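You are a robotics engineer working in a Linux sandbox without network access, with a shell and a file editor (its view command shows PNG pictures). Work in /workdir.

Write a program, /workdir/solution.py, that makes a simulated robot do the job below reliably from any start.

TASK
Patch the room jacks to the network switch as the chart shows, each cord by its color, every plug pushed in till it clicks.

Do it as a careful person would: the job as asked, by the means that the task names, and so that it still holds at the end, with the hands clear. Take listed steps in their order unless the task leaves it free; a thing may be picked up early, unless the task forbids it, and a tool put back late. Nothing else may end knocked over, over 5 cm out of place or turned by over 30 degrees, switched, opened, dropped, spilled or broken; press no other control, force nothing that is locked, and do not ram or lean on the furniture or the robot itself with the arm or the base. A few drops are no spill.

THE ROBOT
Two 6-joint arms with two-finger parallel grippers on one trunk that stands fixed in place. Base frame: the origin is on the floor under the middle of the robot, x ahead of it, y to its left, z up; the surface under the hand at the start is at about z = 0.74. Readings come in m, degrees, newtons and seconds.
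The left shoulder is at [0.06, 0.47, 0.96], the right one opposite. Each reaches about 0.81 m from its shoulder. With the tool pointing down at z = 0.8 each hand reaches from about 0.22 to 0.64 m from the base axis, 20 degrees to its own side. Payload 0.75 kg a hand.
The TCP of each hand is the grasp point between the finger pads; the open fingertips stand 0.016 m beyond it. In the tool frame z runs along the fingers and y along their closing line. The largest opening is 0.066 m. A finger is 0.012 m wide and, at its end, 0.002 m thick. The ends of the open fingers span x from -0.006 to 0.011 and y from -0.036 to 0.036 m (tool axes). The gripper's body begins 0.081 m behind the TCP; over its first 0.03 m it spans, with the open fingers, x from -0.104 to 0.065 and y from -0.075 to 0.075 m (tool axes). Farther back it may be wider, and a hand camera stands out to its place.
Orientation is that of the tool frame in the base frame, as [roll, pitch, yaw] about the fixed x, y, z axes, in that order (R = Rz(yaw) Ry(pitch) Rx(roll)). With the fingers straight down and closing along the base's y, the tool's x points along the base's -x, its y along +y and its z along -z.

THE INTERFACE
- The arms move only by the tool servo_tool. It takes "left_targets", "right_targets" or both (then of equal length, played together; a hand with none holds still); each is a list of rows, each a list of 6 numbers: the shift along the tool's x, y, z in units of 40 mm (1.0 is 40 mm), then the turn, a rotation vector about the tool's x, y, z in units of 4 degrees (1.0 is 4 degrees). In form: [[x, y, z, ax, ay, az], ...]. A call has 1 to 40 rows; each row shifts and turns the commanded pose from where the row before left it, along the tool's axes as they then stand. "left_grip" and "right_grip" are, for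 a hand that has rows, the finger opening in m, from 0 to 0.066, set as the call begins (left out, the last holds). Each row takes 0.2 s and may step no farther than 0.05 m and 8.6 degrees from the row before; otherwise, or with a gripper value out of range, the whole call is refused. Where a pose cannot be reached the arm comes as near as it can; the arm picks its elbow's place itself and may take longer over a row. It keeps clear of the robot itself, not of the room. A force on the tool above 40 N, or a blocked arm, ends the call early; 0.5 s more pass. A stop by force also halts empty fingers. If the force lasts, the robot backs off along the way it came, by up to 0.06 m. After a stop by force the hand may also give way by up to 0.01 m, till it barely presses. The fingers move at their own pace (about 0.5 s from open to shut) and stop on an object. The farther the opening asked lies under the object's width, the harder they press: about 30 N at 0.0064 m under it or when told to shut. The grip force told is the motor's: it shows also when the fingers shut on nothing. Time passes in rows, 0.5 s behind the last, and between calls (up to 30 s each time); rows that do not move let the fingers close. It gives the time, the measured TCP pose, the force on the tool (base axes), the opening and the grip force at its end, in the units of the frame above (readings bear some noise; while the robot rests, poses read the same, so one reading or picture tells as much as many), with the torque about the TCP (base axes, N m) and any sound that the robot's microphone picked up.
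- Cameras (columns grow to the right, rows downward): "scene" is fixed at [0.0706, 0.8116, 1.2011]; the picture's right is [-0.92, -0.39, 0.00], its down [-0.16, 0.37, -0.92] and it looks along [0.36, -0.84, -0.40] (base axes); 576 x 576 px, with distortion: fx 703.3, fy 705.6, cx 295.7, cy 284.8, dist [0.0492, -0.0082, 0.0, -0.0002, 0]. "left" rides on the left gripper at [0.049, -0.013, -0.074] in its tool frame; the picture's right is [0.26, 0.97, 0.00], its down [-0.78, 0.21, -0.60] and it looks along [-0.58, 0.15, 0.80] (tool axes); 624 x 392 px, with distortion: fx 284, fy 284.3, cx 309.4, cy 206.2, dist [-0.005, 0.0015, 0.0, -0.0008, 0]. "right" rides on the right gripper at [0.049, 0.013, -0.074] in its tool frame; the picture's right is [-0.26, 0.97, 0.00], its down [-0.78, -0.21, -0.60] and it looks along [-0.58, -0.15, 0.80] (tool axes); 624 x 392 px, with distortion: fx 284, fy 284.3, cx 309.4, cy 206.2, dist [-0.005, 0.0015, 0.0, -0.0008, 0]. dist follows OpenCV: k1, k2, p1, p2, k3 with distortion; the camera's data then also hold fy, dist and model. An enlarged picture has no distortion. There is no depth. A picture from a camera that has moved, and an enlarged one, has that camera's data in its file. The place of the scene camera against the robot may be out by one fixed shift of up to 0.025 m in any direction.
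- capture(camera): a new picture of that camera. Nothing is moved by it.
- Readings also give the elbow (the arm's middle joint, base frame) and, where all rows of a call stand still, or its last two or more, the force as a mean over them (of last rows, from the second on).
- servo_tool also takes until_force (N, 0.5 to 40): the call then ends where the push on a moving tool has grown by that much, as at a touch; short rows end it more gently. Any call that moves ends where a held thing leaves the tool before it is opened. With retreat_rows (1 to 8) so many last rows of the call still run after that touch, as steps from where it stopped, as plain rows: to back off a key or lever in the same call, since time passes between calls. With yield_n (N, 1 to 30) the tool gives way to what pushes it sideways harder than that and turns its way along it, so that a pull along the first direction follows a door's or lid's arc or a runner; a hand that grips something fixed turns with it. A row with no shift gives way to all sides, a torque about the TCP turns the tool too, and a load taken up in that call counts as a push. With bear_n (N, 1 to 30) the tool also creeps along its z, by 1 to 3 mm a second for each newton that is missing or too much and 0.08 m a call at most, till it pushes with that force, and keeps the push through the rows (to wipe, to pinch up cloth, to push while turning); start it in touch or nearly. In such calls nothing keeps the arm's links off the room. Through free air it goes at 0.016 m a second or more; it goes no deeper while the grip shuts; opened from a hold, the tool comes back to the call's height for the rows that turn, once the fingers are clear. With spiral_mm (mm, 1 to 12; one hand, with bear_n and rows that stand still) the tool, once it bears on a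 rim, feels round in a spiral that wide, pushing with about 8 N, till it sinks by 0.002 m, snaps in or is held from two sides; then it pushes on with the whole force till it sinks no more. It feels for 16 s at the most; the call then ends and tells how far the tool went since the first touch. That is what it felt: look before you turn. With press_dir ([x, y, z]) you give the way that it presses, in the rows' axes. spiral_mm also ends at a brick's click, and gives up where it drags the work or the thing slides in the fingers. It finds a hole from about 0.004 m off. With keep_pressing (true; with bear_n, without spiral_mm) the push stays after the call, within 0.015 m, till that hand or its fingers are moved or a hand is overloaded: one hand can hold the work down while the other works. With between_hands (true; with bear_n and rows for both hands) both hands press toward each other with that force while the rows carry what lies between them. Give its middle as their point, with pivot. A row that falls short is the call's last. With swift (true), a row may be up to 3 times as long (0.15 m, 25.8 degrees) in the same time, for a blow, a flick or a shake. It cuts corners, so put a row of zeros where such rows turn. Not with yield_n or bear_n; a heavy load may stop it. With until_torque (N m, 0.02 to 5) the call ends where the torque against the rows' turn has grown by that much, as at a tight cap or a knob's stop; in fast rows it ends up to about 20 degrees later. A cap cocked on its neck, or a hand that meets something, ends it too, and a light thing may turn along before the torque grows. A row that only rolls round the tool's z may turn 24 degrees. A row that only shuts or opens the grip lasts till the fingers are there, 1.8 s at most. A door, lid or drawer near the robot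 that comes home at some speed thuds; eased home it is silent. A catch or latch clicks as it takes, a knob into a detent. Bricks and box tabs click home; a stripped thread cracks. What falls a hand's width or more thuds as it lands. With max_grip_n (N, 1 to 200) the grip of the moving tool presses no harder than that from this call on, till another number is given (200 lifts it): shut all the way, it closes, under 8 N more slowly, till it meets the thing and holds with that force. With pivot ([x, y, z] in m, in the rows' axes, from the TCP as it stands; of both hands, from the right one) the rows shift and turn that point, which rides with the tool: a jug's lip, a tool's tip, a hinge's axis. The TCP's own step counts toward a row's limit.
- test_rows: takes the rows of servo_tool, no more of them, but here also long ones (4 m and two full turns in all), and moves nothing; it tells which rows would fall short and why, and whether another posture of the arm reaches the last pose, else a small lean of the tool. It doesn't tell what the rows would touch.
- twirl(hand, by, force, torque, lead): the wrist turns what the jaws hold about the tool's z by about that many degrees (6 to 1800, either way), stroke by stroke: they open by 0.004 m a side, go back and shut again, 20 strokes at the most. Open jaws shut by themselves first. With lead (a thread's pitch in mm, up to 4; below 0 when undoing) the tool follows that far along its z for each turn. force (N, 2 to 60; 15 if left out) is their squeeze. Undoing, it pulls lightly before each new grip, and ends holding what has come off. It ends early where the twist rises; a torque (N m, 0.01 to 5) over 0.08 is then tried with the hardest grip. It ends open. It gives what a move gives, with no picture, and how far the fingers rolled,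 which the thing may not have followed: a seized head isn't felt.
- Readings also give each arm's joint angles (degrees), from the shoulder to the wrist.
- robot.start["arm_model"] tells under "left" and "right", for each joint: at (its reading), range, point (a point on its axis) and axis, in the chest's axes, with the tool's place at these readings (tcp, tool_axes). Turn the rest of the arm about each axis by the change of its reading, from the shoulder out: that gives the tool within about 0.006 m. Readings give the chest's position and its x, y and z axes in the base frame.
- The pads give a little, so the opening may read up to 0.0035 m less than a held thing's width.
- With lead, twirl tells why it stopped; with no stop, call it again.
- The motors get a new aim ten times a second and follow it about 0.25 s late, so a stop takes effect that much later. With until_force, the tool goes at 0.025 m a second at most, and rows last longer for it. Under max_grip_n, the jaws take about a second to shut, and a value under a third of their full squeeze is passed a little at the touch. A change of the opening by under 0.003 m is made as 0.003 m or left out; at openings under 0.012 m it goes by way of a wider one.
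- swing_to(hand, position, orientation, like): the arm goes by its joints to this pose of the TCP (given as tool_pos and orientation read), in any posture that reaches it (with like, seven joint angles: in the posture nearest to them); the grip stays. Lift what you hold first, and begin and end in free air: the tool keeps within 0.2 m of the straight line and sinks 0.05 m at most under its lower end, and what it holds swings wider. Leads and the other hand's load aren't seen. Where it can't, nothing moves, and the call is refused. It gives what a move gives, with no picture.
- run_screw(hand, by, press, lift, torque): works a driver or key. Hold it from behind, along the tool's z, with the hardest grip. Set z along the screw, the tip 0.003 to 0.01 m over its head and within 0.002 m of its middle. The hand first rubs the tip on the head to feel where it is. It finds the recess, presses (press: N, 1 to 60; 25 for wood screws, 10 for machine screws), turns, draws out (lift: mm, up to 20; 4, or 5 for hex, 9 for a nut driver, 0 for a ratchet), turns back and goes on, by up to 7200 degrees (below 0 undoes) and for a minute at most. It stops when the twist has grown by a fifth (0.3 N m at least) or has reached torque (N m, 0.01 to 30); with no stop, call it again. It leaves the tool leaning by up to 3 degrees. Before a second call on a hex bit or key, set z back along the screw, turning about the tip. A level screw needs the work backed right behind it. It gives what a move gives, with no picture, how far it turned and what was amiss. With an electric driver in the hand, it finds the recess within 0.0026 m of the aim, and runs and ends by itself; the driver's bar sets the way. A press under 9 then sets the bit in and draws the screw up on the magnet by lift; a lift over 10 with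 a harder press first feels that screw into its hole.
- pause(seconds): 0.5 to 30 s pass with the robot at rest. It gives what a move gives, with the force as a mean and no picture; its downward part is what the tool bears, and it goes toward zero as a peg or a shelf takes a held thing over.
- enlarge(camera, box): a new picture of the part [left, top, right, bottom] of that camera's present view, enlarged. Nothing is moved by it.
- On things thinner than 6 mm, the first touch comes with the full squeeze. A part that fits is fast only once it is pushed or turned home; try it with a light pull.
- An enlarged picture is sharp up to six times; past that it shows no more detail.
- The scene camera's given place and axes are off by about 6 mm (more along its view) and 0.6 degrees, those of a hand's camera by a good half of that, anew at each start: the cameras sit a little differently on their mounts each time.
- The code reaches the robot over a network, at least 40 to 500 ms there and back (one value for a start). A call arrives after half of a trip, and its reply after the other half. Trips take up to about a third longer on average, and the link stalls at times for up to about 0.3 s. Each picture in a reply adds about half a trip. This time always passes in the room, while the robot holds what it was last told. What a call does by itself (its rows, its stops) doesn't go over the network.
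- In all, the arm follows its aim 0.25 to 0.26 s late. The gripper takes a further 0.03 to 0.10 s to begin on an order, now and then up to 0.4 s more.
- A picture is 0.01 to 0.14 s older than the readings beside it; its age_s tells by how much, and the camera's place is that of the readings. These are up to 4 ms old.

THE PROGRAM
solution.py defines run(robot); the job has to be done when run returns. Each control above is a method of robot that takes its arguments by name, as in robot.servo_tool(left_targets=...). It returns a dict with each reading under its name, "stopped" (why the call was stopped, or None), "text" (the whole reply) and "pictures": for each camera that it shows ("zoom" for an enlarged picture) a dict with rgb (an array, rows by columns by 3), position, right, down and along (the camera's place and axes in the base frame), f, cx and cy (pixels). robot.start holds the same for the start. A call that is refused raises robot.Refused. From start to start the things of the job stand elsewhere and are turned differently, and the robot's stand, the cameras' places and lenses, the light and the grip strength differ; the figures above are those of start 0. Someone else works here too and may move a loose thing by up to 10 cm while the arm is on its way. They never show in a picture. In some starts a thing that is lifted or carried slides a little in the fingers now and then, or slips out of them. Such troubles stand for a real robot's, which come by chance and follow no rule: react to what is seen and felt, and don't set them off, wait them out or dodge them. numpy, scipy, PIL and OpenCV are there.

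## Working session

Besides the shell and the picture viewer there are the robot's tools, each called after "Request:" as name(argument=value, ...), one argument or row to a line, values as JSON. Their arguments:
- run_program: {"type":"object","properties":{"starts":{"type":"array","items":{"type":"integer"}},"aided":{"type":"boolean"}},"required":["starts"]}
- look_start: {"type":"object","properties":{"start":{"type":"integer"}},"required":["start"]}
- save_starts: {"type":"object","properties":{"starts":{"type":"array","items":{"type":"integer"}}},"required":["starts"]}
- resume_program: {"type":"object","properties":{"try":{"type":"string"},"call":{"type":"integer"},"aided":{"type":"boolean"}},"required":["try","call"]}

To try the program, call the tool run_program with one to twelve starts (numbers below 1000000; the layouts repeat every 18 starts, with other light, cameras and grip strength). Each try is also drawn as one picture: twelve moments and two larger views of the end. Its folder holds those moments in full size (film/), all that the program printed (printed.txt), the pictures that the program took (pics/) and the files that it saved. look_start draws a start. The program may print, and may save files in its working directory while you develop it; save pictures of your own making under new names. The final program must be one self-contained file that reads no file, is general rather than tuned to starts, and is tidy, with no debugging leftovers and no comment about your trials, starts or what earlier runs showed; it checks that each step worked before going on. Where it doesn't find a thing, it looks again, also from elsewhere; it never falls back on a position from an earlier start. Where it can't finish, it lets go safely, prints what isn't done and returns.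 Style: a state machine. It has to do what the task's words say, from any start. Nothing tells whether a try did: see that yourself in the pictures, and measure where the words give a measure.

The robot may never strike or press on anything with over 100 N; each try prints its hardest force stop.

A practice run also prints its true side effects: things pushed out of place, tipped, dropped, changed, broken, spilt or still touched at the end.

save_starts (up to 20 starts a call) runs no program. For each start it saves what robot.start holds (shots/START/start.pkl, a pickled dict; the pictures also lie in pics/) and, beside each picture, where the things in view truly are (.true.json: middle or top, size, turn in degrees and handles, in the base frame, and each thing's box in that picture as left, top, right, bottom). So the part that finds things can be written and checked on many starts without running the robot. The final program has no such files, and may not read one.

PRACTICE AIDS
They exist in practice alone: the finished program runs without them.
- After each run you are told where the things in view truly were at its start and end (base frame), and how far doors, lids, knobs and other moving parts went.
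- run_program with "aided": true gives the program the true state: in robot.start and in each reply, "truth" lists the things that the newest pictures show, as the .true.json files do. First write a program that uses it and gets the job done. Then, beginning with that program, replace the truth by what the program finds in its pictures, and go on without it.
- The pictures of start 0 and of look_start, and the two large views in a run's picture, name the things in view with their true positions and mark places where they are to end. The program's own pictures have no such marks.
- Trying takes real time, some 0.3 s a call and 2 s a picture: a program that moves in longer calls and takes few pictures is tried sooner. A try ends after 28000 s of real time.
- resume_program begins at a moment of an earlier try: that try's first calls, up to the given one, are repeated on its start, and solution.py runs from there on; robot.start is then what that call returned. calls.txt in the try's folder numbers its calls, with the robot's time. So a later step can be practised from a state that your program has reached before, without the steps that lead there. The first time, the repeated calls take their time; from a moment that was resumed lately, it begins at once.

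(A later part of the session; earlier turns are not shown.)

Request:
run_program(
  starts=[105,106,107,108,109,110,111,112,113,114,115,116],
  aided=false,
)

```text
start 105: the program ran to its end; ended at 960 s after 535 calls; force stops 0; side effects: none; picture: runs/039_start105/film.png
truly, at the start (base frame, m): blue patch cord middle [0.251, -0.197, 0.743]; blue plug middle [0.277, -0.076, 0.746], turned -23.0 degrees; blue plug middle [0.321, -0.095, 0.746], turned -23.0 degrees; red patch cord middle [0.388, 0.163, 0.743]; red plug middle [0.379, 0.039, 0.746], turned -173.0 degrees; red plug middle [0.427, 0.045, 0.746], turned -173.0 degrees; green patch cord middle [0.408, -0.21, 0.743]; green plug middle [0.378, -0.089, 0.746], turned 3.0 degrees; green plug middle [0.426, -0.087, 0.746], turned 3.0 degrees; yellow patch cord middle [0.259, 0.141, 0.743]; yellow plug middle [0.282, 0.019, 0.746], turned -159.0 degrees; yellow plug middle [0.327, 0.036, 0.746], turned -159.0 degrees; beige star tile middle [0.37, -0.385, 0.745], turned -89.0 degrees; black border strip middle [0.285, -0.415, 0.747], turned -90.0 degrees; black and red corner tile middle [0.46, -0.385, 0.745], turned -88.0 degrees; chrome sleeve middle [0.31, 0.43, 0.763], turned -90.0 degrees
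truly, at the end (base frame, m): blue patch cord middle [0.348, 0.085, 0.767]; blue plug middle [0.453, 0.2, 0.79], turned -89.0 degrees; blue plug middle [0.453, -0.03, 0.79], turned -91.0 degrees; red patch cord middle [0.354, 0.045, 0.767]; red plug middle [0.452, -0.089, 0.79], turned -93.0 degrees; red plug middle [0.453, 0.17, 0.79], turned -88.0 degrees; green patch cord middle [0.387, 0.048, 0.766]; green plug middle [0.453, 0.11, 0.79], turned -89.0 degrees; green plug middle [0.453, -0.06, 0.79], turned -91.0 degrees; yellow patch cord middle [0.343, -0.05, 0.765]; yellow plug middle [0.453, -0.15, 0.79], turned -91.0 degrees; yellow plug middle [0.452, 0.05, 0.79], turned -91.0 degrees; chrome sleeve middle [0.31, 0.43, 0.763], turned -90.0 degrees; worn brown cartridge middle [0.328, 0.51, 0.783], turned -90.0 degrees; black border strip middle [0.285, -0.415, 0.747], turned -90.0 degrees; green tile spacer middle [0.295, -0.528, 0.753], turned -90.0 degrees
All plugs are in.

start 106: the program ran to its end; ended at 1029 s after 475 calls; force stops 11, the hardest at 40 N; side effects: none; picture: runs/039_start106/film.png
truly, at the start (base frame, m): blue patch cord middle [0.253, -0.286, 0.743]; blue plug middle [0.266, -0.163, 0.746], turned -17.0 degrees; blue plug middle [0.312, -0.177, 0.746], turned -17.0 degrees; red patch cord middle [0.393, 0.199, 0.743]; red plug middle [0.387, 0.074, 0.746], turned -172.0 degrees; red plug middle [0.434, 0.081, 0.746], turned -172.0 degrees; green patch cord middle [0.392, -0.165, 0.743]; green plug middle [0.328, -0.057, 0.746], turned 20.0 degrees; green plug middle [0.373, -0.041, 0.746], turned 20.0 degrees; yellow patch cord middle [0.281, 0.196, 0.743]; yellow plug middle [0.254, 0.075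, 0.746], turned 178.0 degrees; yellow plug middle [0.302, 0.073, 0.746], turned 178.0 degrees; chrome sleeve middle [0.31, 0.38, 0.763], turned -90.0 degrees; beige star tile middle [0.37, -0.435, 0.745], turned -89.0 degrees; black border strip middle [0.285, -0.465, 0.747], turned -90.0 degrees; black and red corner tile middle [0.46, -0.435, 0.745], turned -88.0 degrees
truly, at the end (base frame, m): blue patch cord middle [0.348, 0.022, 0.772]; blue plug middle [0.453, 0.15, 0.79], turned -89.0 degrees; blue plug middle [0.453, -0.08, 0.79], turned -90.0 degrees; red patch cord middle [0.353, 0.0, 0.77]; red plug middle [0.453, -0.139, 0.79], turned -92.0 degrees; red plug middle [0.453, 0.119, 0.79], turned -88.0 degrees; green patch cord middle [0.367, -0.044, 0.77]; green plug middle [0.453, 0.06, 0.79], turned -90.0 degrees; green plug middle [0.453, -0.11, 0.79], turned -91.0 degrees; yellow patch cord middle [0.344, -0.089, 0.766]; yellow plug middle [0.453, -0.2, 0.79], turned -91.0 degrees; yellow plug middle [0.453, 0.0, 0.79], turned -91.0 degrees; black border strip middle [0.285, -0.465, 0.747], turned -90.0 degrees; beige star tile middle [0.37, -0.435, 0.745], turned -89.0 degrees; plain red tile middle [0.37, -0.52, 0.745], turned -3.0 degrees; green tile spacer middle [0.295, -0.578, 0.753], turned -90.0 degrees
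All plugs are in.

start 107: the program ran to its end; ended at 1121 s after 596 calls; force stops 2, the hardest at 40 N; side effects: none; picture: runs/039_start107/film.png
truly, at the start (base frame, m): blue patch cord middle [0.331, -0.036, 0.743]; blue plug middle [0.322, 0.089, 0.746], turned -7.0 degrees; blue plug middle [0.37, 0.083, 0.746], turned -7.0 degrees; red patch cord middle [0.433, 0.37, 0.744]; red plug middle [0.434, 0.248, 0.746], turned -167.0 degrees; red plug middle [0.482, 0.253, 0.746], turned -168.0 degrees; green patch cord middle [0.453, -0.104, 0.743]; green plug middle [0.411, 0.014, 0.746], turned 8.0 degrees; green plug middle [0.459, 0.021, 0.746], turned 8.0 degrees; yellow patch cord middle [0.37, 0.419, 0.744]; yellow plug middle [0.324, 0.296, 0.746], turned 167.0 degrees; yellow plug middle [0.37, 0.303, 0.746], turned 162.0 degrees; beige star tile middle [0.42, -0.235, 0.745], turned -89.0 degrees; black border strip middle [0.335, -0.265, 0.747], turned -90.0 degrees; chrome sleeve middle [0.36, 0.58, 0.763], turned -90.0 degrees; black and red corner tile middle [0.51, -0.235, 0.745], turned -88.0 degrees
truly, at the end (base frame, m): blue patch cord middle [0.397, 0.233, 0.768]; blue plug middle [0.503, 0.35, 0.79], turned -90.0 degrees; blue plug middle [0.503, 0.121, 0.79], turned -92.0 degrees; red patch cord middle [0.403, 0.191, 0.764]; red plug middle [0.503, 0.061, 0.79], turned -92.0 degrees; red plug middle [0.502, 0.319, 0.79], turned -88.0 degrees; green patch cord middle [0.413, 0.185, 0.77]; green plug middle [0.503, 0.26, 0.79], turned -89.0 degrees; green plug middle [0.503, 0.091, 0.79], turned -92.0 degrees; yellow patch cord middle [0.451, 0.115, 0.773]; yellow plug middle [0.503, 0.001, 0.79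], turned -92.0 degrees; yellow plug middle [0.503, 0.2, 0.79], turned -90.0 degrees; green tile spacer middle [0.345, -0.431, 0.753], turned -90.0 degrees; green tile spacer middle [0.345, -0.378, 0.753], turned -90.0 degrees; chrome sleeve middle [0.36, 0.58, 0.763], turned -90.0 degrees; plain red tile middle [0.42, -0.32, 0.745], turned -3.0 degrees
All plugs are in.

start 108: the program ran to its end; ended at 996 s after 534 calls; force stops 4, the hardest at 40 N; side effects: none; picture: runs/039_start108/film.png
truly, at the start (base frame, m): blue patch cord middle [0.338, -0.068, 0.743]; blue plug middle [0.263, 0.029, 0.746], turned 21.0 degrees; blue plug middle [0.306, 0.053, 0.746], turned 24.0 degrees; red patch cord middle [0.307, 0.31, 0.744]; red plug middle [0.361, 0.202, 0.746], turned -141.0 degrees; red plug middle [0.399, 0.222, 0.746], turned -143.0 degrees; green patch cord middle [0.352, -0.078, 0.746]; green plug middle [0.389, 0.04, 0.747], turned -29.0 degrees; green plug middle [0.431, 0.019, 0.747], turned -29.0 degrees; yellow patch cord middle [0.256, 0.265, 0.743]; yellow plug middle [0.247, 0.138, 0.746], turned -176.0 degrees; yellow plug middle [0.293, 0.148, 0.746], turned -170.0 degrees; beige star tile middle [0.37, -0.285, 0.745], turned -89.0 degrees; black and red corner tile middle [0.46, -0.285, 0.745], turned -88.0 degrees; black border strip middle [0.285, -0.315, 0.747], turned -90.0 degrees; chrome sleeve middle [0.31, 0.53, 0.763], turned -90.0 degrees
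truly, at the end (base frame, m): blue patch cord middle [0.346, 0.185, 0.772]; blue plug middle [0.453, 0.299, 0.79], turned -88.0 degrees; blue plug middle [0.453, 0.071, 0.79], turned -92.0 degrees; red patch cord middle [0.352, 0.148, 0.77]; red plug middle [0.453, 0.011, 0.79], turned -92.0 degrees; red plug middle [0.453, 0.269, 0.79], turned -88.0 degrees; green patch cord middle [0.374, 0.155, 0.767]; green plug middle [0.453, 0.21, 0.79], turned -90.0 degrees; green plug middle [0.453, 0.041, 0.79], turned -92.0 degrees; yellow patch cord middle [0.343, 0.048, 0.767]; yellow plug middle [0.453, -0.051, 0.791], turned -88.0 degrees; yellow plug middle [0.452, 0.149, 0.79], turned -88.0 degrees; green tile spacer middle [0.295, -0.428, 0.753], turned -90.0 degrees; chrome sleeve middle [0.31, 0.53, 0.763], turned -90.0 degrees; green tile spacer middle [0.295, -0.481, 0.753], turned -90.0 degrees; plain red tile middle [0.37, -0.37, 0.745], turned -3.0 degrees
All plugs are in.

start 109: the program ran to its end; ended at 1226 s after 578 calls; force stops 0; side effects: none; picture: runs/039_start109/film.png
truly, at the start (base frame, m): blue patch cord middle [0.354, -0.004, 0.743]; blue plug middle [0.329, 0.118, 0.746], turned 0.0 degrees; blue plug middle [0.377, 0.118, 0.746], turned 0.0 degrees; red patch cord middle [0.491, 0.364, 0.743]; red plug middle [0.434, 0.26, 0.746], turned 152.0 degrees; red plug middle [0.476, 0.238, 0.746], turned 152.0 degrees; green patch cord middle [0.452, -0.035, 0.743]; green plug middle [0.443, 0.089, 0.746], turned -7.0 degrees; green plug middle [0.491, 0.083, 0.746], turned -7.0 degrees; yellow patch cord middle [0.319, 0.311, 0.743]; yellow plug middle [0.299, 0.188, 0.746], turned -178.0 degrees; yellow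 plug middle [0.347, 0.19, 0.746], turned -178.0 degrees; black border strip middle [0.335, -0.265, 0.747], turned -90.0 degrees; beige star tile middle [0.42, -0.235, 0.745], turned -89.0 degrees; chrome sleeve middle [0.36, 0.58, 0.763], turned -90.0 degrees; black and red corner tile middle [0.51, -0.235, 0.745], turned -88.0 degrees
truly, at the end (base frame, m): blue patch cord middle [0.401, 0.219, 0.767]; blue plug middle [0.503, 0.349, 0.79], turned -88.0 degrees; blue plug middle [0.503, 0.12, 0.79], turned -90.0 degrees; red patch cord middle [0.407, 0.201, 0.77]; red plug middle [0.503, 0.06, 0.79], turned -91.0 degrees; red plug middle [0.503, 0.32, 0.79], turned -90.0 degrees; green patch cord middle [0.392, 0.188, 0.762]; green plug middle [0.503, 0.26, 0.79], turned -91.0 degrees; green plug middle [0.503, 0.091, 0.79], turned -92.0 degrees; yellow patch cord middle [0.393, 0.096, 0.765]; yellow plug middle [0.503, 0.0, 0.79], turned -91.0 degrees; yellow plug middle [0.503, 0.199, 0.79], turned -88.0 degrees; green tile spacer middle [0.345, -0.431, 0.753], turned -90.0 degrees; green tile spacer middle [0.345, -0.378, 0.753], turned -90.0 degrees; chrome sleeve middle [0.36, 0.58, 0.763], turned -90.0 degrees; plain red tile middle [0.42, -0.32, 0.745], turned -3.0 degrees
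All plugs are in.

start 110: the program ran to its end; ended at 1455 s after 626 calls; force stops 0; side effects: none; picture: runs/039_start110/film.png
truly, at the start (base frame, m): blue patch cord middle [0.3, -0.211, 0.743]; blue plug middle [0.259, -0.093, 0.746], turned 8.0 degrees; blue plug middle [0.307, -0.087, 0.746], turned 8.0 degrees; red patch cord middle [0.408, 0.169, 0.743]; red plug middle [0.397, 0.045, 0.746], turned -174.0 degrees; red plug middle [0.444, 0.05, 0.746], turned -174.0 degrees; green patch cord middle [0.426, -0.221, 0.743]; green plug middle [0.363, -0.113, 0.746], turned 19.0 degrees; green plug middle [0.408, -0.097, 0.746], turned 19.0 degrees; yellow patch cord middle [0.282, 0.215, 0.743]; yellow plug middle [0.254, 0.093, 0.746], turned 178.0 degrees; yellow plug middle [0.302, 0.091, 0.746], turned 178.0 degrees; beige star tile middle [0.37, -0.385, 0.745], turned -89.0 degrees; black and red corner tile middle [0.46, -0.385, 0.745], turned -88.0 degrees; black border strip middle [0.285, -0.415, 0.747], turned -90.0 degrees; chrome sleeve middle [0.31, 0.43, 0.763], turned -90.0 degrees
truly, at the end (base frame, m): blue patch cord middle [0.349, 0.084, 0.769]; blue plug middle [0.453, 0.2, 0.79], turned -90.0 degrees; blue plug middle [0.453, -0.03, 0.79], turned -90.0 degrees; red patch cord middle [0.353, 0.039, 0.765]; red plug middle [0.453, -0.089, 0.79], turned -92.0 degrees; red plug middle [0.453, 0.169, 0.79], turned -88.0 degrees; green patch cord middle [0.352, 0.026, 0.767]; green plug middle [0.452, -0.059, 0.79], turned -93.0 degrees; green plug middle [0.453, 0.11, 0.79], turned -89.0 degrees; yellow patch cord middle [0.343, -0.049, 0.768]; yellow plug middle [0.453, -0.15, 0.79], turned -91.0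 degrees; yellow plug middle [0.453, 0.05, 0.79], turned -89.0 degrees; chrome sleeve middle [0.31, 0.43, 0.763], turned -90.0 degrees; worn brown cartridge middle [0.328, 0.51, 0.783], turned -90.0 degrees; black border strip middle [0.285, -0.415, 0.747], turned -90.0 degrees; green tile spacer middle [0.295, -0.528, 0.753], turned -90.0 degrees
All plugs are in.

start 111: the program ran to its end; ended at 1369 s after 643 calls; force stops 2, the hardest at 40 N; side effects: none; picture: runs/039_start111/film.png
truly, at the start (base frame, m): blue patch cord middle [0.396, -0.031, 0.744]; blue plug middle [0.306, 0.057, 0.746], turned 34.0 degrees; blue plug middle [0.34, 0.077, 0.747], turned 40.0 degrees; red patch cord middle [0.368, 0.303, 0.743]; red plug middle [0.423, 0.198, 0.747], turned -139.0 degrees; red plug middle [0.459, 0.214, 0.746], turned -144.0 degrees; green patch cord middle [0.419, -0.02, 0.745]; green plug middle [0.394, 0.102, 0.746], turned -2.0 degrees; green plug middle [0.442, 0.103, 0.746], turned 2.0 degrees; yellow patch cord middle [0.391, 0.291, 0.745]; yellow plug middle [0.311, 0.199, 0.747], turned 153.0 degrees; yellow plug middle [0.349, 0.172, 0.746], turned 153.0 degrees; black border strip middle [0.335, -0.315, 0.747], turned -90.0 degrees; beige star tile middle [0.42, -0.285, 0.745], turned -89.0 degrees; chrome sleeve middle [0.36, 0.53, 0.763], turned -90.0 degrees
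truly, at the end (base frame, m): blue patch cord middle [0.436, 0.153, 0.777]; blue plug middle [0.503, 0.299, 0.79], turned -88.0 degrees; blue plug middle [0.503, 0.07, 0.79], turned -91.0 degrees; red patch cord middle [0.415, 0.147, 0.764]; red plug middle [0.502, 0.011, 0.79], turned -93.0 degrees; red plug middle [0.503, 0.27, 0.79], turned -89.0 degrees; green patch cord middle [0.426, 0.127, 0.766]; green plug middle [0.503, 0.21, 0.79], turned -90.0 degrees; green plug middle [0.502, 0.041, 0.79], turned -93.0 degrees; yellow patch cord middle [0.394, 0.045, 0.769]; yellow plug middle [0.503, -0.049, 0.79], turned -92.0 degrees; yellow plug middle [0.503, 0.15, 0.79], turned -89.0 degrees; green tile spacer middle [0.345, -0.428, 0.753], turned -90.0 degrees; green tile spacer middle [0.345, -0.481, 0.753], turned -90.0 degrees; chrome sleeve middle [0.36, 0.53, 0.763], turned -90.0 degrees; black border strip middle [0.335, -0.315, 0.747], turned -90.0 degrees
All plugs are in.

start 112: the program ran to its end; ended at 1041 s after 573 calls; force stops 1, the hardest at 40 N; side effects: none; picture: runs/039_start112/film.png
truly, at the start (base frame, m): blue patch cord middle [0.373, -0.132, 0.743]; blue plug middle [0.303, -0.028, 0.746], turned 23.0 degrees; blue plug middle [0.344, -0.013, 0.746], turned 23.0 degrees; red patch cord middle [0.413, 0.244, 0.744]; red plug middle [0.436, 0.122, 0.746], turned -156.0 degrees; red plug middle [0.493, 0.144, 0.748], turned -155.0 degrees; green patch cord middle [0.414, -0.159, 0.744]; green plug middle [0.414, -0.035, 0.747], turned -8.0 degrees; green plug middle [0.435, -0.039, 0.746], turned 2.0 degrees; yellow patch cord middle [0.487, 0.155, 0.743]; yellow plug middle [0.446, 0.037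, 0.746], turned 174.0 degrees; yellow plug middle [0.494, 0.031, 0.746], turned 173.0 degrees; beige star tile middle [0.42, -0.385, 0.745], turned -89.0 degrees; black border strip middle [0.335, -0.415, 0.747], turned -90.0 degrees; black and red corner tile middle [0.51, -0.385, 0.745], turned -88.0 degrees; plain red tile middle [0.42, -0.47, 0.745], turned -3.0 degrees
truly, at the end (base frame, m): blue patch cord middle [0.43, 0.059, 0.779]; blue plug middle [0.503, 0.199, 0.79], turned -88.0 degrees; blue plug middle [0.503, -0.03, 0.79], turned -91.0 degrees; red patch cord middle [0.407, 0.047, 0.762]; red plug middle [0.503, -0.089, 0.79], turned -92.0 degrees; red plug middle [0.503, 0.169, 0.79], turned -88.0 degrees; green patch cord middle [0.406, 0.017, 0.773]; green plug middle [0.503, -0.059, 0.79], turned -92.0 degrees; green plug middle [0.502, 0.109, 0.79], turned -87.0 degrees; yellow patch cord middle [0.421, -0.011, 0.764]; yellow plug middle [0.503, -0.149, 0.79], turned -92.0 degrees; yellow plug middle [0.503, 0.05, 0.79], turned -91.0 degrees; chrome sleeve middle [0.36, 0.43, 0.763], turned -90.0 degrees; worn brown cartridge middle [0.378, 0.51, 0.783], turned -90.0 degrees; black border strip middle [0.335, -0.415, 0.747], turned -90.0 degrees; green tile spacer middle [0.345, -0.528, 0.753], turned -90.0 degrees
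All plugs are in.

start 113: the program ran to its end; ended at 999 s after 443 calls; force stops 0; side effects: none; picture: runs/039_start113/film.png
truly, at the start (base frame, m): blue patch cord middle [0.305, -0.141, 0.743]; blue plug middle [0.266, -0.023, 0.746], turned 7.0 degrees; blue plug middle [0.313, -0.017, 0.746], turned 7.0 degrees; red patch cord middle [0.386, 0.226, 0.743]; red plug middle [0.352, 0.106, 0.746], turned 176.0 degrees; red plug middle [0.4, 0.102, 0.746], turned 176.0 degrees; green patch cord middle [0.402, -0.223, 0.743]; green plug middle [0.348, -0.11, 0.746], turned 15.0 degrees; green plug middle [0.394, -0.098, 0.746], turned 15.0 degrees; yellow patch cord middle [0.294, 0.232, 0.743]; yellow plug middle [0.247, 0.117, 0.746], turned 168.0 degrees; yellow plug middle [0.294, 0.107, 0.746], turned 168.0 degrees; beige star tile middle [0.37, -0.385, 0.745], turned -89.0 degrees; black border strip middle [0.285, -0.415, 0.747], turned -90.0 degrees; black and red corner tile middle [0.46, -0.385, 0.745], turned -88.0 degrees; chrome sleeve middle [0.31, 0.43, 0.763], turned -90.0 degrees
truly, at the end (base frame, m): blue patch cord middle [0.349, 0.077, 0.767]; blue plug middle [0.453, 0.199, 0.79], turned -88.0 degrees; blue plug middle [0.453, -0.03, 0.79], turned -91.0 degrees; red patch cord middle [0.352, 0.039, 0.77]; red plug middle [0.453, -0.09, 0.79], turned -91.0 degrees; red plug middle [0.453, 0.169, 0.79], turned -88.0 degrees; green patch cord middle [0.345, 0.046, 0.765]; green plug middle [0.453, 0.11, 0.79], turned -91.0 degrees; green plug middle [0.453, -0.059, 0.79], turned -92.0 degrees; yellow patch cord middle [0.343, -0.05, 0.766]; yellow plug middle [0.453, -0.15, 0.79], turned -90.0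 degrees; yellow plug middle [0.453, 0.05, 0.79], turned -89.0 degrees; chrome sleeve middle [0.31, 0.43, 0.763], turned -90.0 degrees; black border strip middle [0.285, -0.415, 0.747], turned -90.0 degrees; green tile spacer middle [0.295, -0.528, 0.753], turned -90.0 degrees; plain red tile middle [0.37, -0.47, 0.745], turned -3.0 degrees
All plugs are in.

start 114: the program ran to its end; ended at 1015 s after 534 calls; force stops 2, the hardest at 40 N; side effects: none; picture: runs/039_start114/film.png
truly, at the start (base frame, m): blue patch cord middle [0.281, -0.104, 0.744]; blue plug middle [0.212, 0.004, 0.746], turned 25.0 degrees; blue plug middle [0.244, 0.007, 0.747], turned 31.0 degrees; red patch cord middle [0.378, 0.315, 0.743]; red plug middle [0.308, 0.212, 0.746], turned 157.0 degrees; red plug middle [0.352, 0.193, 0.746], turned 157.0 degrees; green patch cord middle [0.313, -0.041, 0.743]; green plug middle [0.317, 0.087, 0.746], turned -13.0 degrees; green plug middle [0.362, 0.069, 0.746], turned -7.0 degrees; yellow patch cord middle [0.216, 0.265, 0.743]; yellow plug middle [0.204, 0.141, 0.746], turned -175.0 degrees; yellow plug middle [0.251, 0.146, 0.746], turned -175.0 degrees; chrome sleeve middle [0.26, 0.53, 0.763], turned -90.0 degrees; red scrap tray middle [0.39, 0.56, 0.754], turned -90.0 degrees; worn brown cartridge middle [0.278, 0.61, 0.783], turned -90.0 degrees; patch chart middle [0.685, 0.125, 0.873], turned -84.0 degrees
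truly, at the end (base frame, m): blue patch cord middle [0.337, 0.16, 0.773]; blue plug middle [0.403, 0.299, 0.79], turned -88.0 degrees; blue plug middle [0.403, 0.071, 0.79], turned -92.0 degrees; red patch cord middle [0.327, 0.146, 0.772]; red plug middle [0.403, 0.011, 0.79], turned -92.0 degrees; red plug middle [0.403, 0.27, 0.79], turned -89.0 degrees; green patch cord middle [0.298, 0.105, 0.799]; green plug middle [0.403, 0.21, 0.79], turned -89.0 degrees; green plug middle [0.403, 0.04, 0.79], turned -91.0 degrees; yellow patch cord middle [0.295, 0.05, 0.765]; yellow plug middle [0.403, -0.049, 0.79], turned -92.0 degrees; yellow plug middle [0.403, 0.15, 0.79], turned -90.0 degrees; chrome sleeve middle [0.26, 0.53, 0.763], turned -90.0 degrees; green tile spacer middle [0.245, -0.428, 0.753], turned -90.0 degrees; green tile spacer middle [0.245, -0.481, 0.753], turned -90.0 degrees; plain red tile middle [0.32, -0.37, 0.745], turned -3.0 degrees
All plugs are in.

start 115: the program ran to its end; ended at 1084 s after 589 calls; force stops 3, the hardest at 40 N; side effects: none; picture: runs/039_start115/film.png
truly, at the start (base frame, m): blue patch cord middle [0.263, 0.008, 0.744]; blue plug middle [0.222, 0.129, 0.746], turned 8.0 degrees; blue plug middle [0.27, 0.129, 0.746], turned 8.0 degrees; red patch cord middle [0.404, 0.394, 0.743]; red plug middle [0.338, 0.293, 0.746], turned 150.0 degrees; red plug middle [0.38, 0.269, 0.746], turned 150.0 degrees; green patch cord middle [0.291, -0.118, 0.743]; green plug middle [0.325, 0.002, 0.747], turned -29.0 degrees; green plug middle [0.359, -0.016, 0.746], turned -24.0 degrees; yellow patch cord middle [0.309, 0.269, 0.743]; yellow plug middle [0.332, 0.161, 0.746], turned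 -179.0 degrees; yellow plug middle [0.38, 0.162, 0.746], turned -179.0 degrees; tile layout board middle [0.415, -0.51, 0.75], turned -90.0 degrees; green tile spacer middle [0.245, -0.431, 0.753], turned -90.0 degrees; black and red corner tile middle [0.41, -0.32, 0.745], turned -87.0 degrees; green tile spacer middle [0.245, -0.378, 0.753], turned -90.0 degrees
truly, at the end (base frame, m): blue patch cord middle [0.299, 0.223, 0.767]; blue plug middle [0.403, 0.35, 0.79], turned -90.0 degrees; blue plug middle [0.402, 0.12, 0.79], turned -90.0 degrees; red patch cord middle [0.305, 0.194, 0.766]; red plug middle [0.403, 0.061, 0.79], turned -92.0 degrees; red plug middle [0.403, 0.319, 0.79], turned -88.0 degrees; green patch cord middle [0.302, 0.185, 0.771]; green plug middle [0.403, 0.259, 0.79], turned -88.0 degrees; green plug middle [0.403, 0.091, 0.79], turned -92.0 degrees; yellow patch cord middle [0.297, 0.112, 0.763]; yellow plug middle [0.403, 0.001, 0.79], turned -92.0 degrees; yellow plug middle [0.402, 0.199, 0.79], turned -88.0 degrees; green tile spacer middle [0.245, -0.431, 0.753], turned -90.0 degrees; green tile spacer middle [0.245, -0.378, 0.753], turned -90.0 degrees; chrome sleeve middle [0.26, 0.58, 0.763], turned -90.0 degrees; tile layout board middle [0.415, -0.51, 0.75], turned -90.0 degrees
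All plugs are in.

start 116: the program ran to its end; ended at 1040 s after 461 calls; force stops 0; side effects: none; picture: runs/039_start116/film.png
truly, at the start (base frame, m): blue patch cord middle [0.258, -0.275, 0.743]; blue plug middle [0.247, -0.151, 0.746], turned -6.0 degrees; blue plug middle [0.295, -0.157, 0.746], turned -6.0 degrees; red patch cord middle [0.341, 0.163, 0.743]; red plug middle [0.344, 0.038, 0.746], turned -168.0 degrees; red plug middle [0.391, 0.049, 0.746], turned -168.0 degrees; green patch cord middle [0.398, -0.307, 0.743]; green plug middle [0.353, -0.191, 0.746], turned 10.0 degrees; green plug middle [0.4, -0.182, 0.746], turned 10.0 degrees; yellow patch cord middle [0.282, 0.057, 0.743]; yellow plug middle [0.29, -0.067, 0.746], turned -165.0 degrees; yellow plug middle [0.337, -0.055, 0.746], turned -165.0 degrees; beige star tile middle [0.37, -0.435, 0.745], turned -89.0 degrees; black border strip middle [0.285, -0.465, 0.747], turned -90.0 degrees; black and red corner tile middle [0.46, -0.435, 0.745], turned -88.0 degrees; chrome sleeve middle [0.31, 0.38, 0.763], turned -90.0 degrees
truly, at the end (base frame, m): blue patch cord middle [0.349, 0.035, 0.767]; blue plug middle [0.453, 0.15, 0.79], turned -89.0 degrees; blue plug middle [0.453, -0.08, 0.79], turned -89.0 degrees; red patch cord middle [0.353, -0.01, 0.768]; red plug middle [0.453, -0.14, 0.79], turned -91.0 degrees; red plug middle [0.453, 0.119, 0.79], turned -88.0 degrees; green patch cord middle [0.378, -0.013, 0.764]; green plug middle [0.453, 0.06, 0.79], turned -88.0 degrees; green plug middle [0.453, -0.109, 0.79], turned -92.0 degrees; yellow patch cord middle [0.343, -0.1, 0.765]; yellow plug middle [0.453, -0.2, 0.79], turned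 -91.0 degrees; yellow plug middle [0.453, 0.0, 0.79], turned -89.0 degrees; worn brown cartridge middle [0.328, 0.46, 0.783], turned -90.0 degrees; chrome sleeve middle [0.31, 0.38, 0.763], turned -90.0 degrees; black border strip middle [0.285, -0.465, 0.747], turned -90.0 degrees; beige star tile middle [0.37, -0.435, 0.745], turned -89.0 degrees
All plugs are in.
```

```bash
cd /workdir && cp solution.py old/solution_039.py && (cat src/*.py | grep -v '#D$' | cmp - solution.py && echo "solution.py is the final build"); head -5 runs/039_start106/calls.txt | cut -c1-200; ls runs/039_start106 | head; ls runs/039_start106/pics | tail -8; for s in $(seq 105 116); do echo "$s: $(grep -ciE 'stopp|force' runs/039_start$s/calls.txt) stop-lines, $(grep -ciE 'thud' runs/039_start$s/calls.txt) thud, $(grep -ciE 'slip|left the|lost' runs/039_start$s/calls.txt) slip; $(cat runs/039_start$s/printed.txt | tr '\n' '|' | cut -c1-100)"; done
```

```text
solution.py is the final build
1 3.8 s servo_tool
2 7.1 s servo_tool
3 7.5 s capture
4 10.3 s servo_tool
5 10.7 s capture
calls.txt
film
film.png
pics
printed.txt
solution.py
513_left.json
513_left.png
515_left.json
515_left.png
527_zoom.json
527_zoom.png
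530_zoom.json
530_zoom.png
105: 0 stop-lines, 0 thud, 0 slip; All plugs are in.|
106: 0 stop-lines, 0 thud, 0 slip; All plugs are in.|
107: 0 stop-lines, 0 thud, 0 slip; All plugs are in.|
108: 0 stop-lines, 0 thud, 0 slip; All plugs are in.|
109: 0 stop-lines, 0 thud, 0 slip; All plugs are in.|
110: 0 stop-lines, 0 thud, 0 slip; All plugs are in.|
111: 0 stop-lines, 0 thud, 0 slip; All plugs are in.|
112: 0 stop-lines, 0 thud, 0 slip; All plugs are in.|
113: 0 stop-lines, 0 thud, 0 slip; All plugs are in.|
114: 0 stop-lines, 0 thud, 0 slip; All plugs are in.|
115: 0 stop-lines, 0 thud, 0 slip; All plugs are in.|
116: 0 stop-lines, 0 thud, 0 slip; All plugs are in.|
```

```bash
cd /workdir && python3 - <<'EOF'
import cv2, glob, numpy as np, os
tiles=[]
for s in range(105,117):
    z=sorted(glob.glob(f'runs/039_start{s}/pics/*_zoom.png'), key=lambda p:int(os.path.basename(p).split('_')[0]))
    for p in z[-2:]:
        im=cv2.imread(p)[::-1,::-1]
        im=(255*(im/255.)**0.7).astype(np.uint8)
        im=cv2.resize(im,(400,251),interpolation=cv2.INTER_AREA)
        cv2.putText(im,f"{s}",(4,18),0,0.6,(255,255,255),2)
        tiles.append(im)
cv2.imwrite('tmp/m.png',np.vstack([np.hstack(tiles[i:i+4]) for i in range(0,24,4)]))
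EOF
awk '{print $4}' runs/039_start106/calls.txt | sort | uniq -c; awk 'NF>4' runs/039_start106/calls.txt | head -5
```

```text
     50 capture
    141 enlarge
    284 servo_tool
```

View /workdir/tmp/m.png

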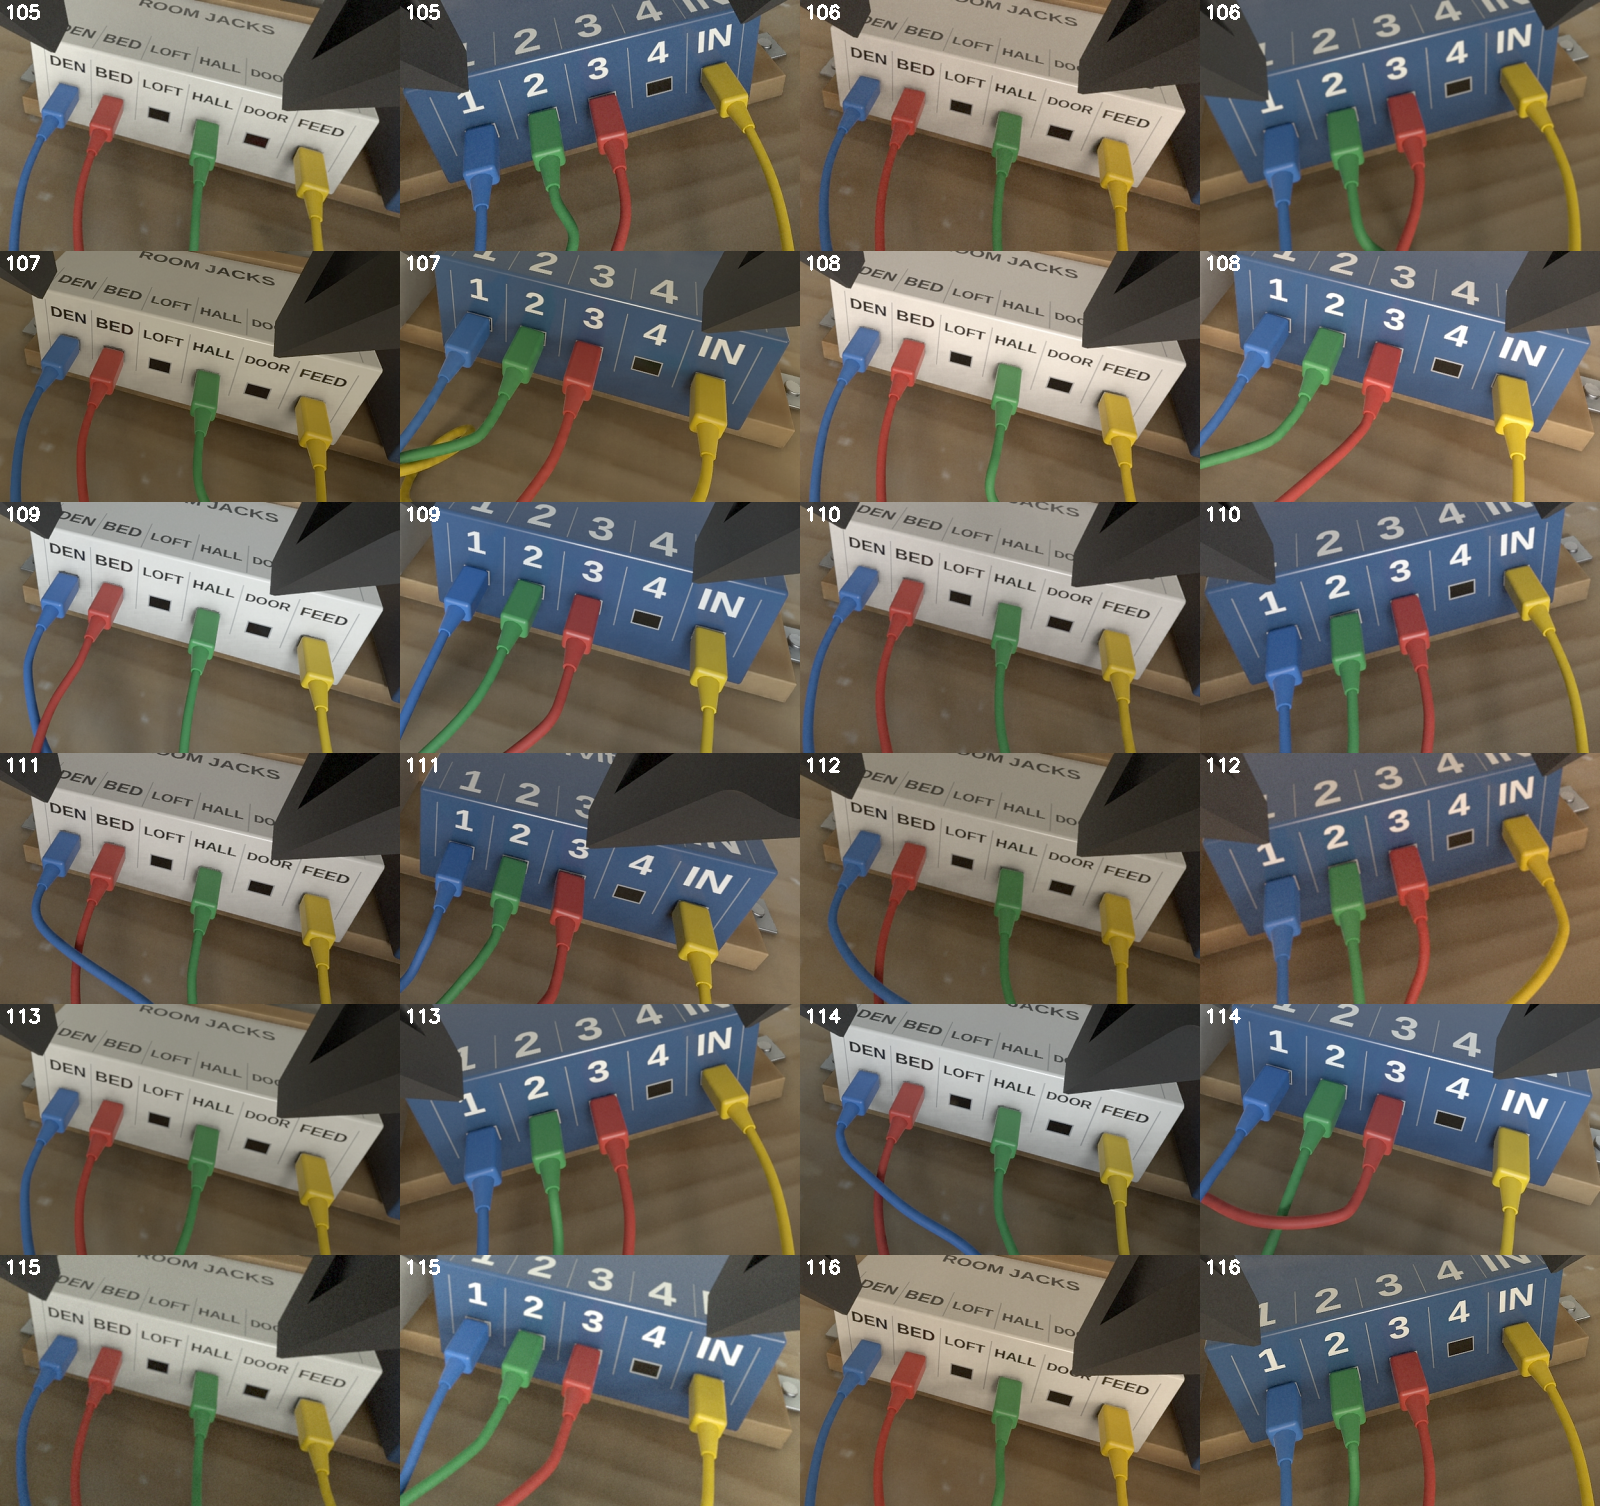

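Request:
run_program(
  starts=[117,118,119,120,121,122],
  aided=false,
)

```text
start 117: the program ran to its end; ended at 989 s after 526 calls; force stops 3, the hardest at 40 N; side effects: none; picture: runs/040_start117/film.png
truly, at the start (base frame, m): blue patch cord middle [0.294, -0.042, 0.743]; blue plug middle [0.265, 0.079, 0.746], turned 3.0 degrees; blue plug middle [0.312, 0.081, 0.746], turned 2.0 degrees; red patch cord middle [0.358, 0.32, 0.744]; red plug middle [0.379, 0.199, 0.746], turned -161.0 degrees; red plug middle [0.421, 0.212, 0.746], turned -158.0 degrees; green patch cord middle [0.379, -0.15, 0.743]; green plug middle [0.365, -0.026, 0.746], turned -4.0 degrees; green plug middle [0.413, -0.03, 0.746], turned -4.0 degrees; yellow patch cord middle [0.303, 0.34, 0.744]; yellow plug middle [0.273, 0.217, 0.746], turned 178.0 degrees; yellow plug middle [0.31, 0.221, 0.746], turned 169.0 degrees; beige star tile middle [0.37, -0.285, 0.745], turned -89.0 degrees; black and red corner tile middle [0.46, -0.285, 0.745], turned -88.0 degrees; black border strip middle [0.285, -0.315, 0.747], turned -90.0 degrees; chrome sleeve middle [0.31, 0.53, 0.763], turned -90.0 degrees
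truly, at the end (base frame, m): blue patch cord middle [0.348, 0.176, 0.765]; blue plug middle [0.453, 0.3, 0.79], turned -89.0 degrees; blue plug middle [0.453, 0.07, 0.79], turned -91.0 degrees; red patch cord middle [0.35, 0.145, 0.774]; red plug middle [0.452, 0.011, 0.79], turned -92.0 degrees; red plug middle [0.453, 0.269, 0.79], turned -88.0 degrees; green patch cord middle [0.347, 0.102, 0.769]; green plug middle [0.453, 0.209, 0.79], turned -88.0 degrees; green plug middle [0.452, 0.041, 0.79], turned -92.0 degrees; yellow patch cord middle [0.363, 0.068, 0.773]; yellow plug middle [0.453, 0.15, 0.79], turned -89.0 degrees; yellow plug middle [0.453, -0.05, 0.79], turned -91.0 degrees; chrome sleeve middle [0.31, 0.53, 0.763], turned -90.0 degrees; green tile spacer middle [0.295, -0.428, 0.753], turned -90.0 degrees; green tile spacer middle [0.295, -0.481, 0.753], turned -90.0 degrees; plain red tile middle [0.37, -0.37, 0.745], turned -3.0 degrees
All plugs are in.

start 118: the program ran to its end; ended at 829 s after 416 calls; force stops 0; side effects: none; picture: runs/040_start118/film.png
truly, at the start (base frame, m): blue patch cord middle [0.239, -0.031, 0.743]; blue plug middle [0.251, 0.093, 0.746], turned -16.0 degrees; blue plug middle [0.297, 0.08, 0.746], turned -16.0 degrees; red patch cord middle [0.406, 0.366, 0.743]; red plug middle [0.393, 0.242, 0.746], turned -175.0 degrees; red plug middle [0.441, 0.246, 0.746], turned -175.0 degrees; green patch cord middle [0.39, 0.014, 0.743]; green plug middle [0.397, 0.138, 0.746], turned -14.0 degrees; green plug middle [0.444, 0.126, 0.746], turned -14.0 degrees; yellow patch cord middle [0.26, 0.299, 0.743]; yellow plug middle [0.276, 0.176, 0.746], turned -162.0 degrees; yellow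 plug middle [0.321, 0.191, 0.746], turned -162.0 degrees; beige star tile middle [0.37, -0.285, 0.745], turned -89.0 degrees; black border strip middle [0.285, -0.315, 0.747], turned -90.0 degrees; black and red corner tile middle [0.46, -0.285, 0.745], turned -88.0 degrees; chrome sleeve middle [0.31, 0.53, 0.763], turned -90.0 degrees
truly, at the end (base frame, m): blue patch cord middle [0.353, 0.172, 0.774]; blue plug middle [0.453, 0.299, 0.79], turned -88.0 degrees; blue plug middle [0.453, 0.07, 0.79], turned -91.0 degrees; red patch cord middle [0.354, 0.14, 0.767]; red plug middle [0.453, 0.011, 0.79], turned -92.0 degrees; red plug middle [0.453, 0.269, 0.79], turned -88.0 degrees; green patch cord middle [0.342, 0.138, 0.764]; green plug middle [0.453, 0.21, 0.79], turned -91.0 degrees; green plug middle [0.453, 0.041, 0.79], turned -92.0 degrees; yellow patch cord middle [0.369, 0.1, 0.78]; yellow plug middle [0.453, -0.05, 0.79], turned -91.0 degrees; yellow plug middle [0.453, 0.15, 0.79], turned -91.0 degrees; chrome sleeve middle [0.31, 0.53, 0.763], turned -90.0 degrees; green tile spacer middle [0.295, -0.428, 0.753], turned -90.0 degrees; green tile spacer middle [0.295, -0.481, 0.753], turned -90.0 degrees; plain red tile middle [0.37, -0.37, 0.745], turned -3.0 degrees
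All plugs are in.

start 119: the program ran to its end; ended at 1552 s after 727 calls; force stops 3, the hardest at 46 N; side effects: none; picture: runs/040_start119/film.png
truly, at the start (base frame, m): blue patch cord middle [0.314, -0.035, 0.743]; blue plug middle [0.324, 0.089, 0.746], turned -16.0 degrees; blue plug middle [0.37, 0.076, 0.746], turned -16.0 degrees; red patch cord middle [0.44, 0.35, 0.743]; red plug middle [0.441, 0.228, 0.746], turned -174.0 degrees; red plug middle [0.488, 0.233, 0.746], turned -174.0 degrees; green patch cord middle [0.414, -0.062, 0.743]; green plug middle [0.422, 0.062, 0.746], turned -15.0 degrees; green plug middle [0.469, 0.05, 0.746], turned -15.0 degrees; yellow patch cord middle [0.429, 0.45, 0.743]; yellow plug middle [0.431, 0.326, 0.746], turned -168.0 degrees; yellow plug middle [0.478, 0.336, 0.746], turned -168.0 degrees; beige star tile middle [0.42, -0.235, 0.745], turned -89.0 degrees; chrome sleeve middle [0.36, 0.58, 0.763], turned -90.0 degrees; black border strip middle [0.335, -0.265, 0.747], turned -90.0 degrees; black and red corner tile middle [0.51, -0.235, 0.745], turned -88.0 degrees
truly, at the end (base frame, m): blue patch cord middle [0.398, 0.237, 0.768]; blue plug middle [0.502, 0.35, 0.79], turned -89.0 degrees; blue plug middle [0.503, 0.12, 0.79], turned -91.0 degrees; red patch cord middle [0.432, 0.185, 0.767]; red plug middle [0.503, 0.319, 0.79], turned -88.0 degrees; red plug middle [0.503, 0.06, 0.79], turned -90.0 degrees; green patch cord middle [0.474, 0.203, 0.759]; green plug middle [0.503, 0.26, 0.79], turned -89.0 degrees; green plug middle [0.503, 0.091, 0.79], turned -92.0 degrees; yellow patch cord middle [0.417, 0.098, 0.773]; yellow plug middle [0.503, 0.0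, 0.79], turned -90.0 degrees; yellow plug middle [0.503, 0.2, 0.79], turned -89.0 degrees; green tile spacer middle [0.345, -0.431, 0.753], turned -90.0 degrees; green tile spacer middle [0.345, -0.378, 0.753], turned -90.0 degrees; chrome sleeve middle [0.36, 0.58, 0.763], turned -90.0 degrees; plain red tile middle [0.42, -0.32, 0.745], turned -3.0 degrees
All plugs are in.

start 120: the program ran to its end; ended at 1120 s after 522 calls; force stops 3, the hardest at 40 N; side effects: none; picture: runs/040_start120/film.png
truly, at the start (base frame, m): blue patch cord middle [0.259, -0.094, 0.743]; blue plug middle [0.223, 0.025, 0.746], turned 6.0 degrees; blue plug middle [0.271, 0.03, 0.746], turned 6.0 degrees; red patch cord middle [0.383, 0.366, 0.743]; red plug middle [0.346, 0.249, 0.746], turned 170.0 degrees; red plug middle [0.393, 0.24, 0.746], turned 170.0 degrees; green patch cord middle [0.357, 0.018, 0.743]; green plug middle [0.346, 0.142, 0.746], turned -6.0 degrees; green plug middle [0.393, 0.137, 0.746], turned -6.0 degrees; yellow patch cord middle [0.293, 0.325, 0.743]; yellow plug middle [0.243, 0.21, 0.746], turned 167.0 degrees; yellow plug middle [0.29, 0.2, 0.746], turned 167.0 degrees; beige star tile middle [0.32, -0.235, 0.745], turned -89.0 degrees; black and red corner tile middle [0.41, -0.235, 0.745], turned -88.0 degrees; patch chart middle [0.65, 0.13, 0.873], turned -89.0 degrees; plain red tile middle [0.5, -0.235, 0.745], turned -2.0 degrees
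truly, at the end (base frame, m): blue patch cord middle [0.299, 0.24, 0.768]; blue plug middle [0.403, 0.35, 0.79], turned -89.0 degrees; blue plug middle [0.403, 0.119, 0.79], turned -88.0 degrees; red patch cord middle [0.308, 0.186, 0.766]; red plug middle [0.403, 0.06, 0.79], turned -91.0 degrees; red plug middle [0.403, 0.32, 0.79], turned -89.0 degrees; green patch cord middle [0.291, 0.182, 0.763]; green plug middle [0.403, 0.26, 0.79], turned -90.0 degrees; green plug middle [0.403, 0.091, 0.79], turned -92.0 degrees; yellow patch cord middle [0.316, 0.144, 0.767]; yellow plug middle [0.403, 0.001, 0.79], turned -92.0 degrees; yellow plug middle [0.402, 0.2, 0.79], turned -91.0 degrees; green tile spacer middle [0.245, -0.431, 0.753], turned -90.0 degrees; green tile spacer middle [0.245, -0.378, 0.753], turned -90.0 degrees; chrome sleeve middle [0.26, 0.58, 0.763], turned -90.0 degrees; plain red tile middle [0.32, -0.32, 0.745], turned -3.0 degrees
All plugs are in.

start 121: the program ran to its end; ended at 970 s after 515 calls; force stops 0; side effects: none; picture: runs/040_start121/film.png
truly, at the start (base frame, m): blue patch cord middle [0.26, -0.199, 0.743]; blue plug middle [0.239, -0.076, 0.746], turned -1.0 degrees; blue plug middle [0.287, -0.077, 0.746], turned -1.0 degrees; red patch cord middle [0.436, 0.196, 0.743]; red plug middle [0.381, 0.084, 0.746], turned 165.0 degrees; red plug middle [0.427, 0.072, 0.746], turned 165.0 degrees; green patch cord middle [0.447, -0.266, 0.743]; green plug middle [0.359, -0.177, 0.746], turned 33.0 degrees; green plug middle [0.399, -0.151, 0.746], turned 33.0 degrees; yellow patch cord middle [0.343, 0.086, 0.743]; yellow plug middle [0.319, -0.034, 0.746], turned 176.0 degrees; yellow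 plug middle [0.367, -0.037, 0.746], turned 176.0 degrees; chrome sleeve middle [0.31, 0.38, 0.763], turned -90.0 degrees; red scrap tray middle [0.44, 0.41, 0.754], turned -90.0 degrees
truly, at the end (base frame, m): blue patch cord middle [0.347, 0.034, 0.772]; blue plug middle [0.453, 0.15, 0.79], turned -90.0 degrees; blue plug middle [0.453, -0.08, 0.79], turned -91.0 degrees; red patch cord middle [0.354, -0.016, 0.769]; red plug middle [0.453, -0.14, 0.79], turned -89.0 degrees; red plug middle [0.453, 0.119, 0.79], turned -88.0 degrees; green patch cord middle [0.34, -0.033, 0.764]; green plug middle [0.453, 0.06, 0.79], turned -89.0 degrees; green plug middle [0.453, -0.11, 0.79], turned -90.0 degrees; yellow patch cord middle [0.354, -0.07, 0.765]; yellow plug middle [0.453, -0.199, 0.79], turned -92.0 degrees; yellow plug middle [0.452, 0.0, 0.79], turned -91.0 degrees; worn brown cartridge middle [0.328, 0.46, 0.783], turned -90.0 degrees; chrome sleeve middle [0.31, 0.38, 0.763], turned -90.0 degrees; black border strip middle [0.285, -0.465, 0.747], turned -90.0 degrees; beige star tile middle [0.37, -0.435, 0.745], turned -89.0 degrees
All plugs are in.

start 122: the program ran to its end; ended at 1067 s after 571 calls; force stops 0; side effects: none; picture: runs/040_start122/film.png
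truly, at the start (base frame, m): blue patch cord middle [0.22, -0.191, 0.743]; blue plug middle [0.252, -0.071, 0.746], turned -4.0 degrees; red patch cord middle [0.293, 0.212, 0.744]; red plug middle [0.3, 0.091, 0.747], turned -164.0 degrees; red plug middle [0.346, 0.097, 0.746], turned -164.0 degrees; green patch cord middle [0.331, -0.16, 0.743]; green plug middle [0.341, -0.035, 0.746], turned -16.0 degrees; green plug middle [0.387, -0.048, 0.746], turned -16.0 degrees; yellow patch cord middle [0.26, 0.149, 0.743]; yellow plug middle [0.208, 0.037, 0.746], turned 170.0 degrees; yellow plug middle [0.255, 0.024, 0.746], turned 167.0 degrees; beige star tile middle [0.32, -0.385, 0.745], turned -89.0 degrees; black and red corner tile middle [0.41, -0.385, 0.745], turned -88.0 degrees; black border strip middle [0.235, -0.415, 0.747], turned -90.0 degrees; plain red tile middle [0.32, -0.47, 0.745], turned -3.0 degrees; black and red corner tile middle [0.41, -0.47, 0.745], turned -87.0 degrees
truly, at the end (base frame, m): blue patch cord middle [0.341, 0.064, 0.781]; blue plug middle [0.403, 0.199, 0.79], turned -88.0 degrees; blue plug middle [0.403, -0.03, 0.79], turned -90.0 degrees; red patch cord middle [0.301, 0.042, 0.772]; red plug middle [0.403, -0.089, 0.79], turned -92.0 degrees; red plug middle [0.403, 0.169, 0.79], turned -88.0 degrees; green patch cord middle [0.295, -0.003, 0.768]; green plug middle [0.403, 0.11, 0.79], turned -89.0 degrees; green plug middle [0.403, -0.06, 0.79], turned -90.0 degrees; yellow patch cord middle [0.295, -0.038, 0.767]; yellow plug middle [0.403, -0.149, 0.79], turned -92.0 degrees; yellow plug middle [0.403, 0.05, 0.79], turned -90.0 degrees; worn brown cartridge middle [0.278, 0.51, 0.783], turned -90.0 degrees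; chrome sleeve middle [0.26, 0.43, 0.763], turned -90.0 degrees; plain red tile middle [0.32, -0.47, 0.745], turned -3.0 degrees; beige star tile middle [0.32, -0.385, 0.745], turned -89.0 degrees
All plugs are in.
```

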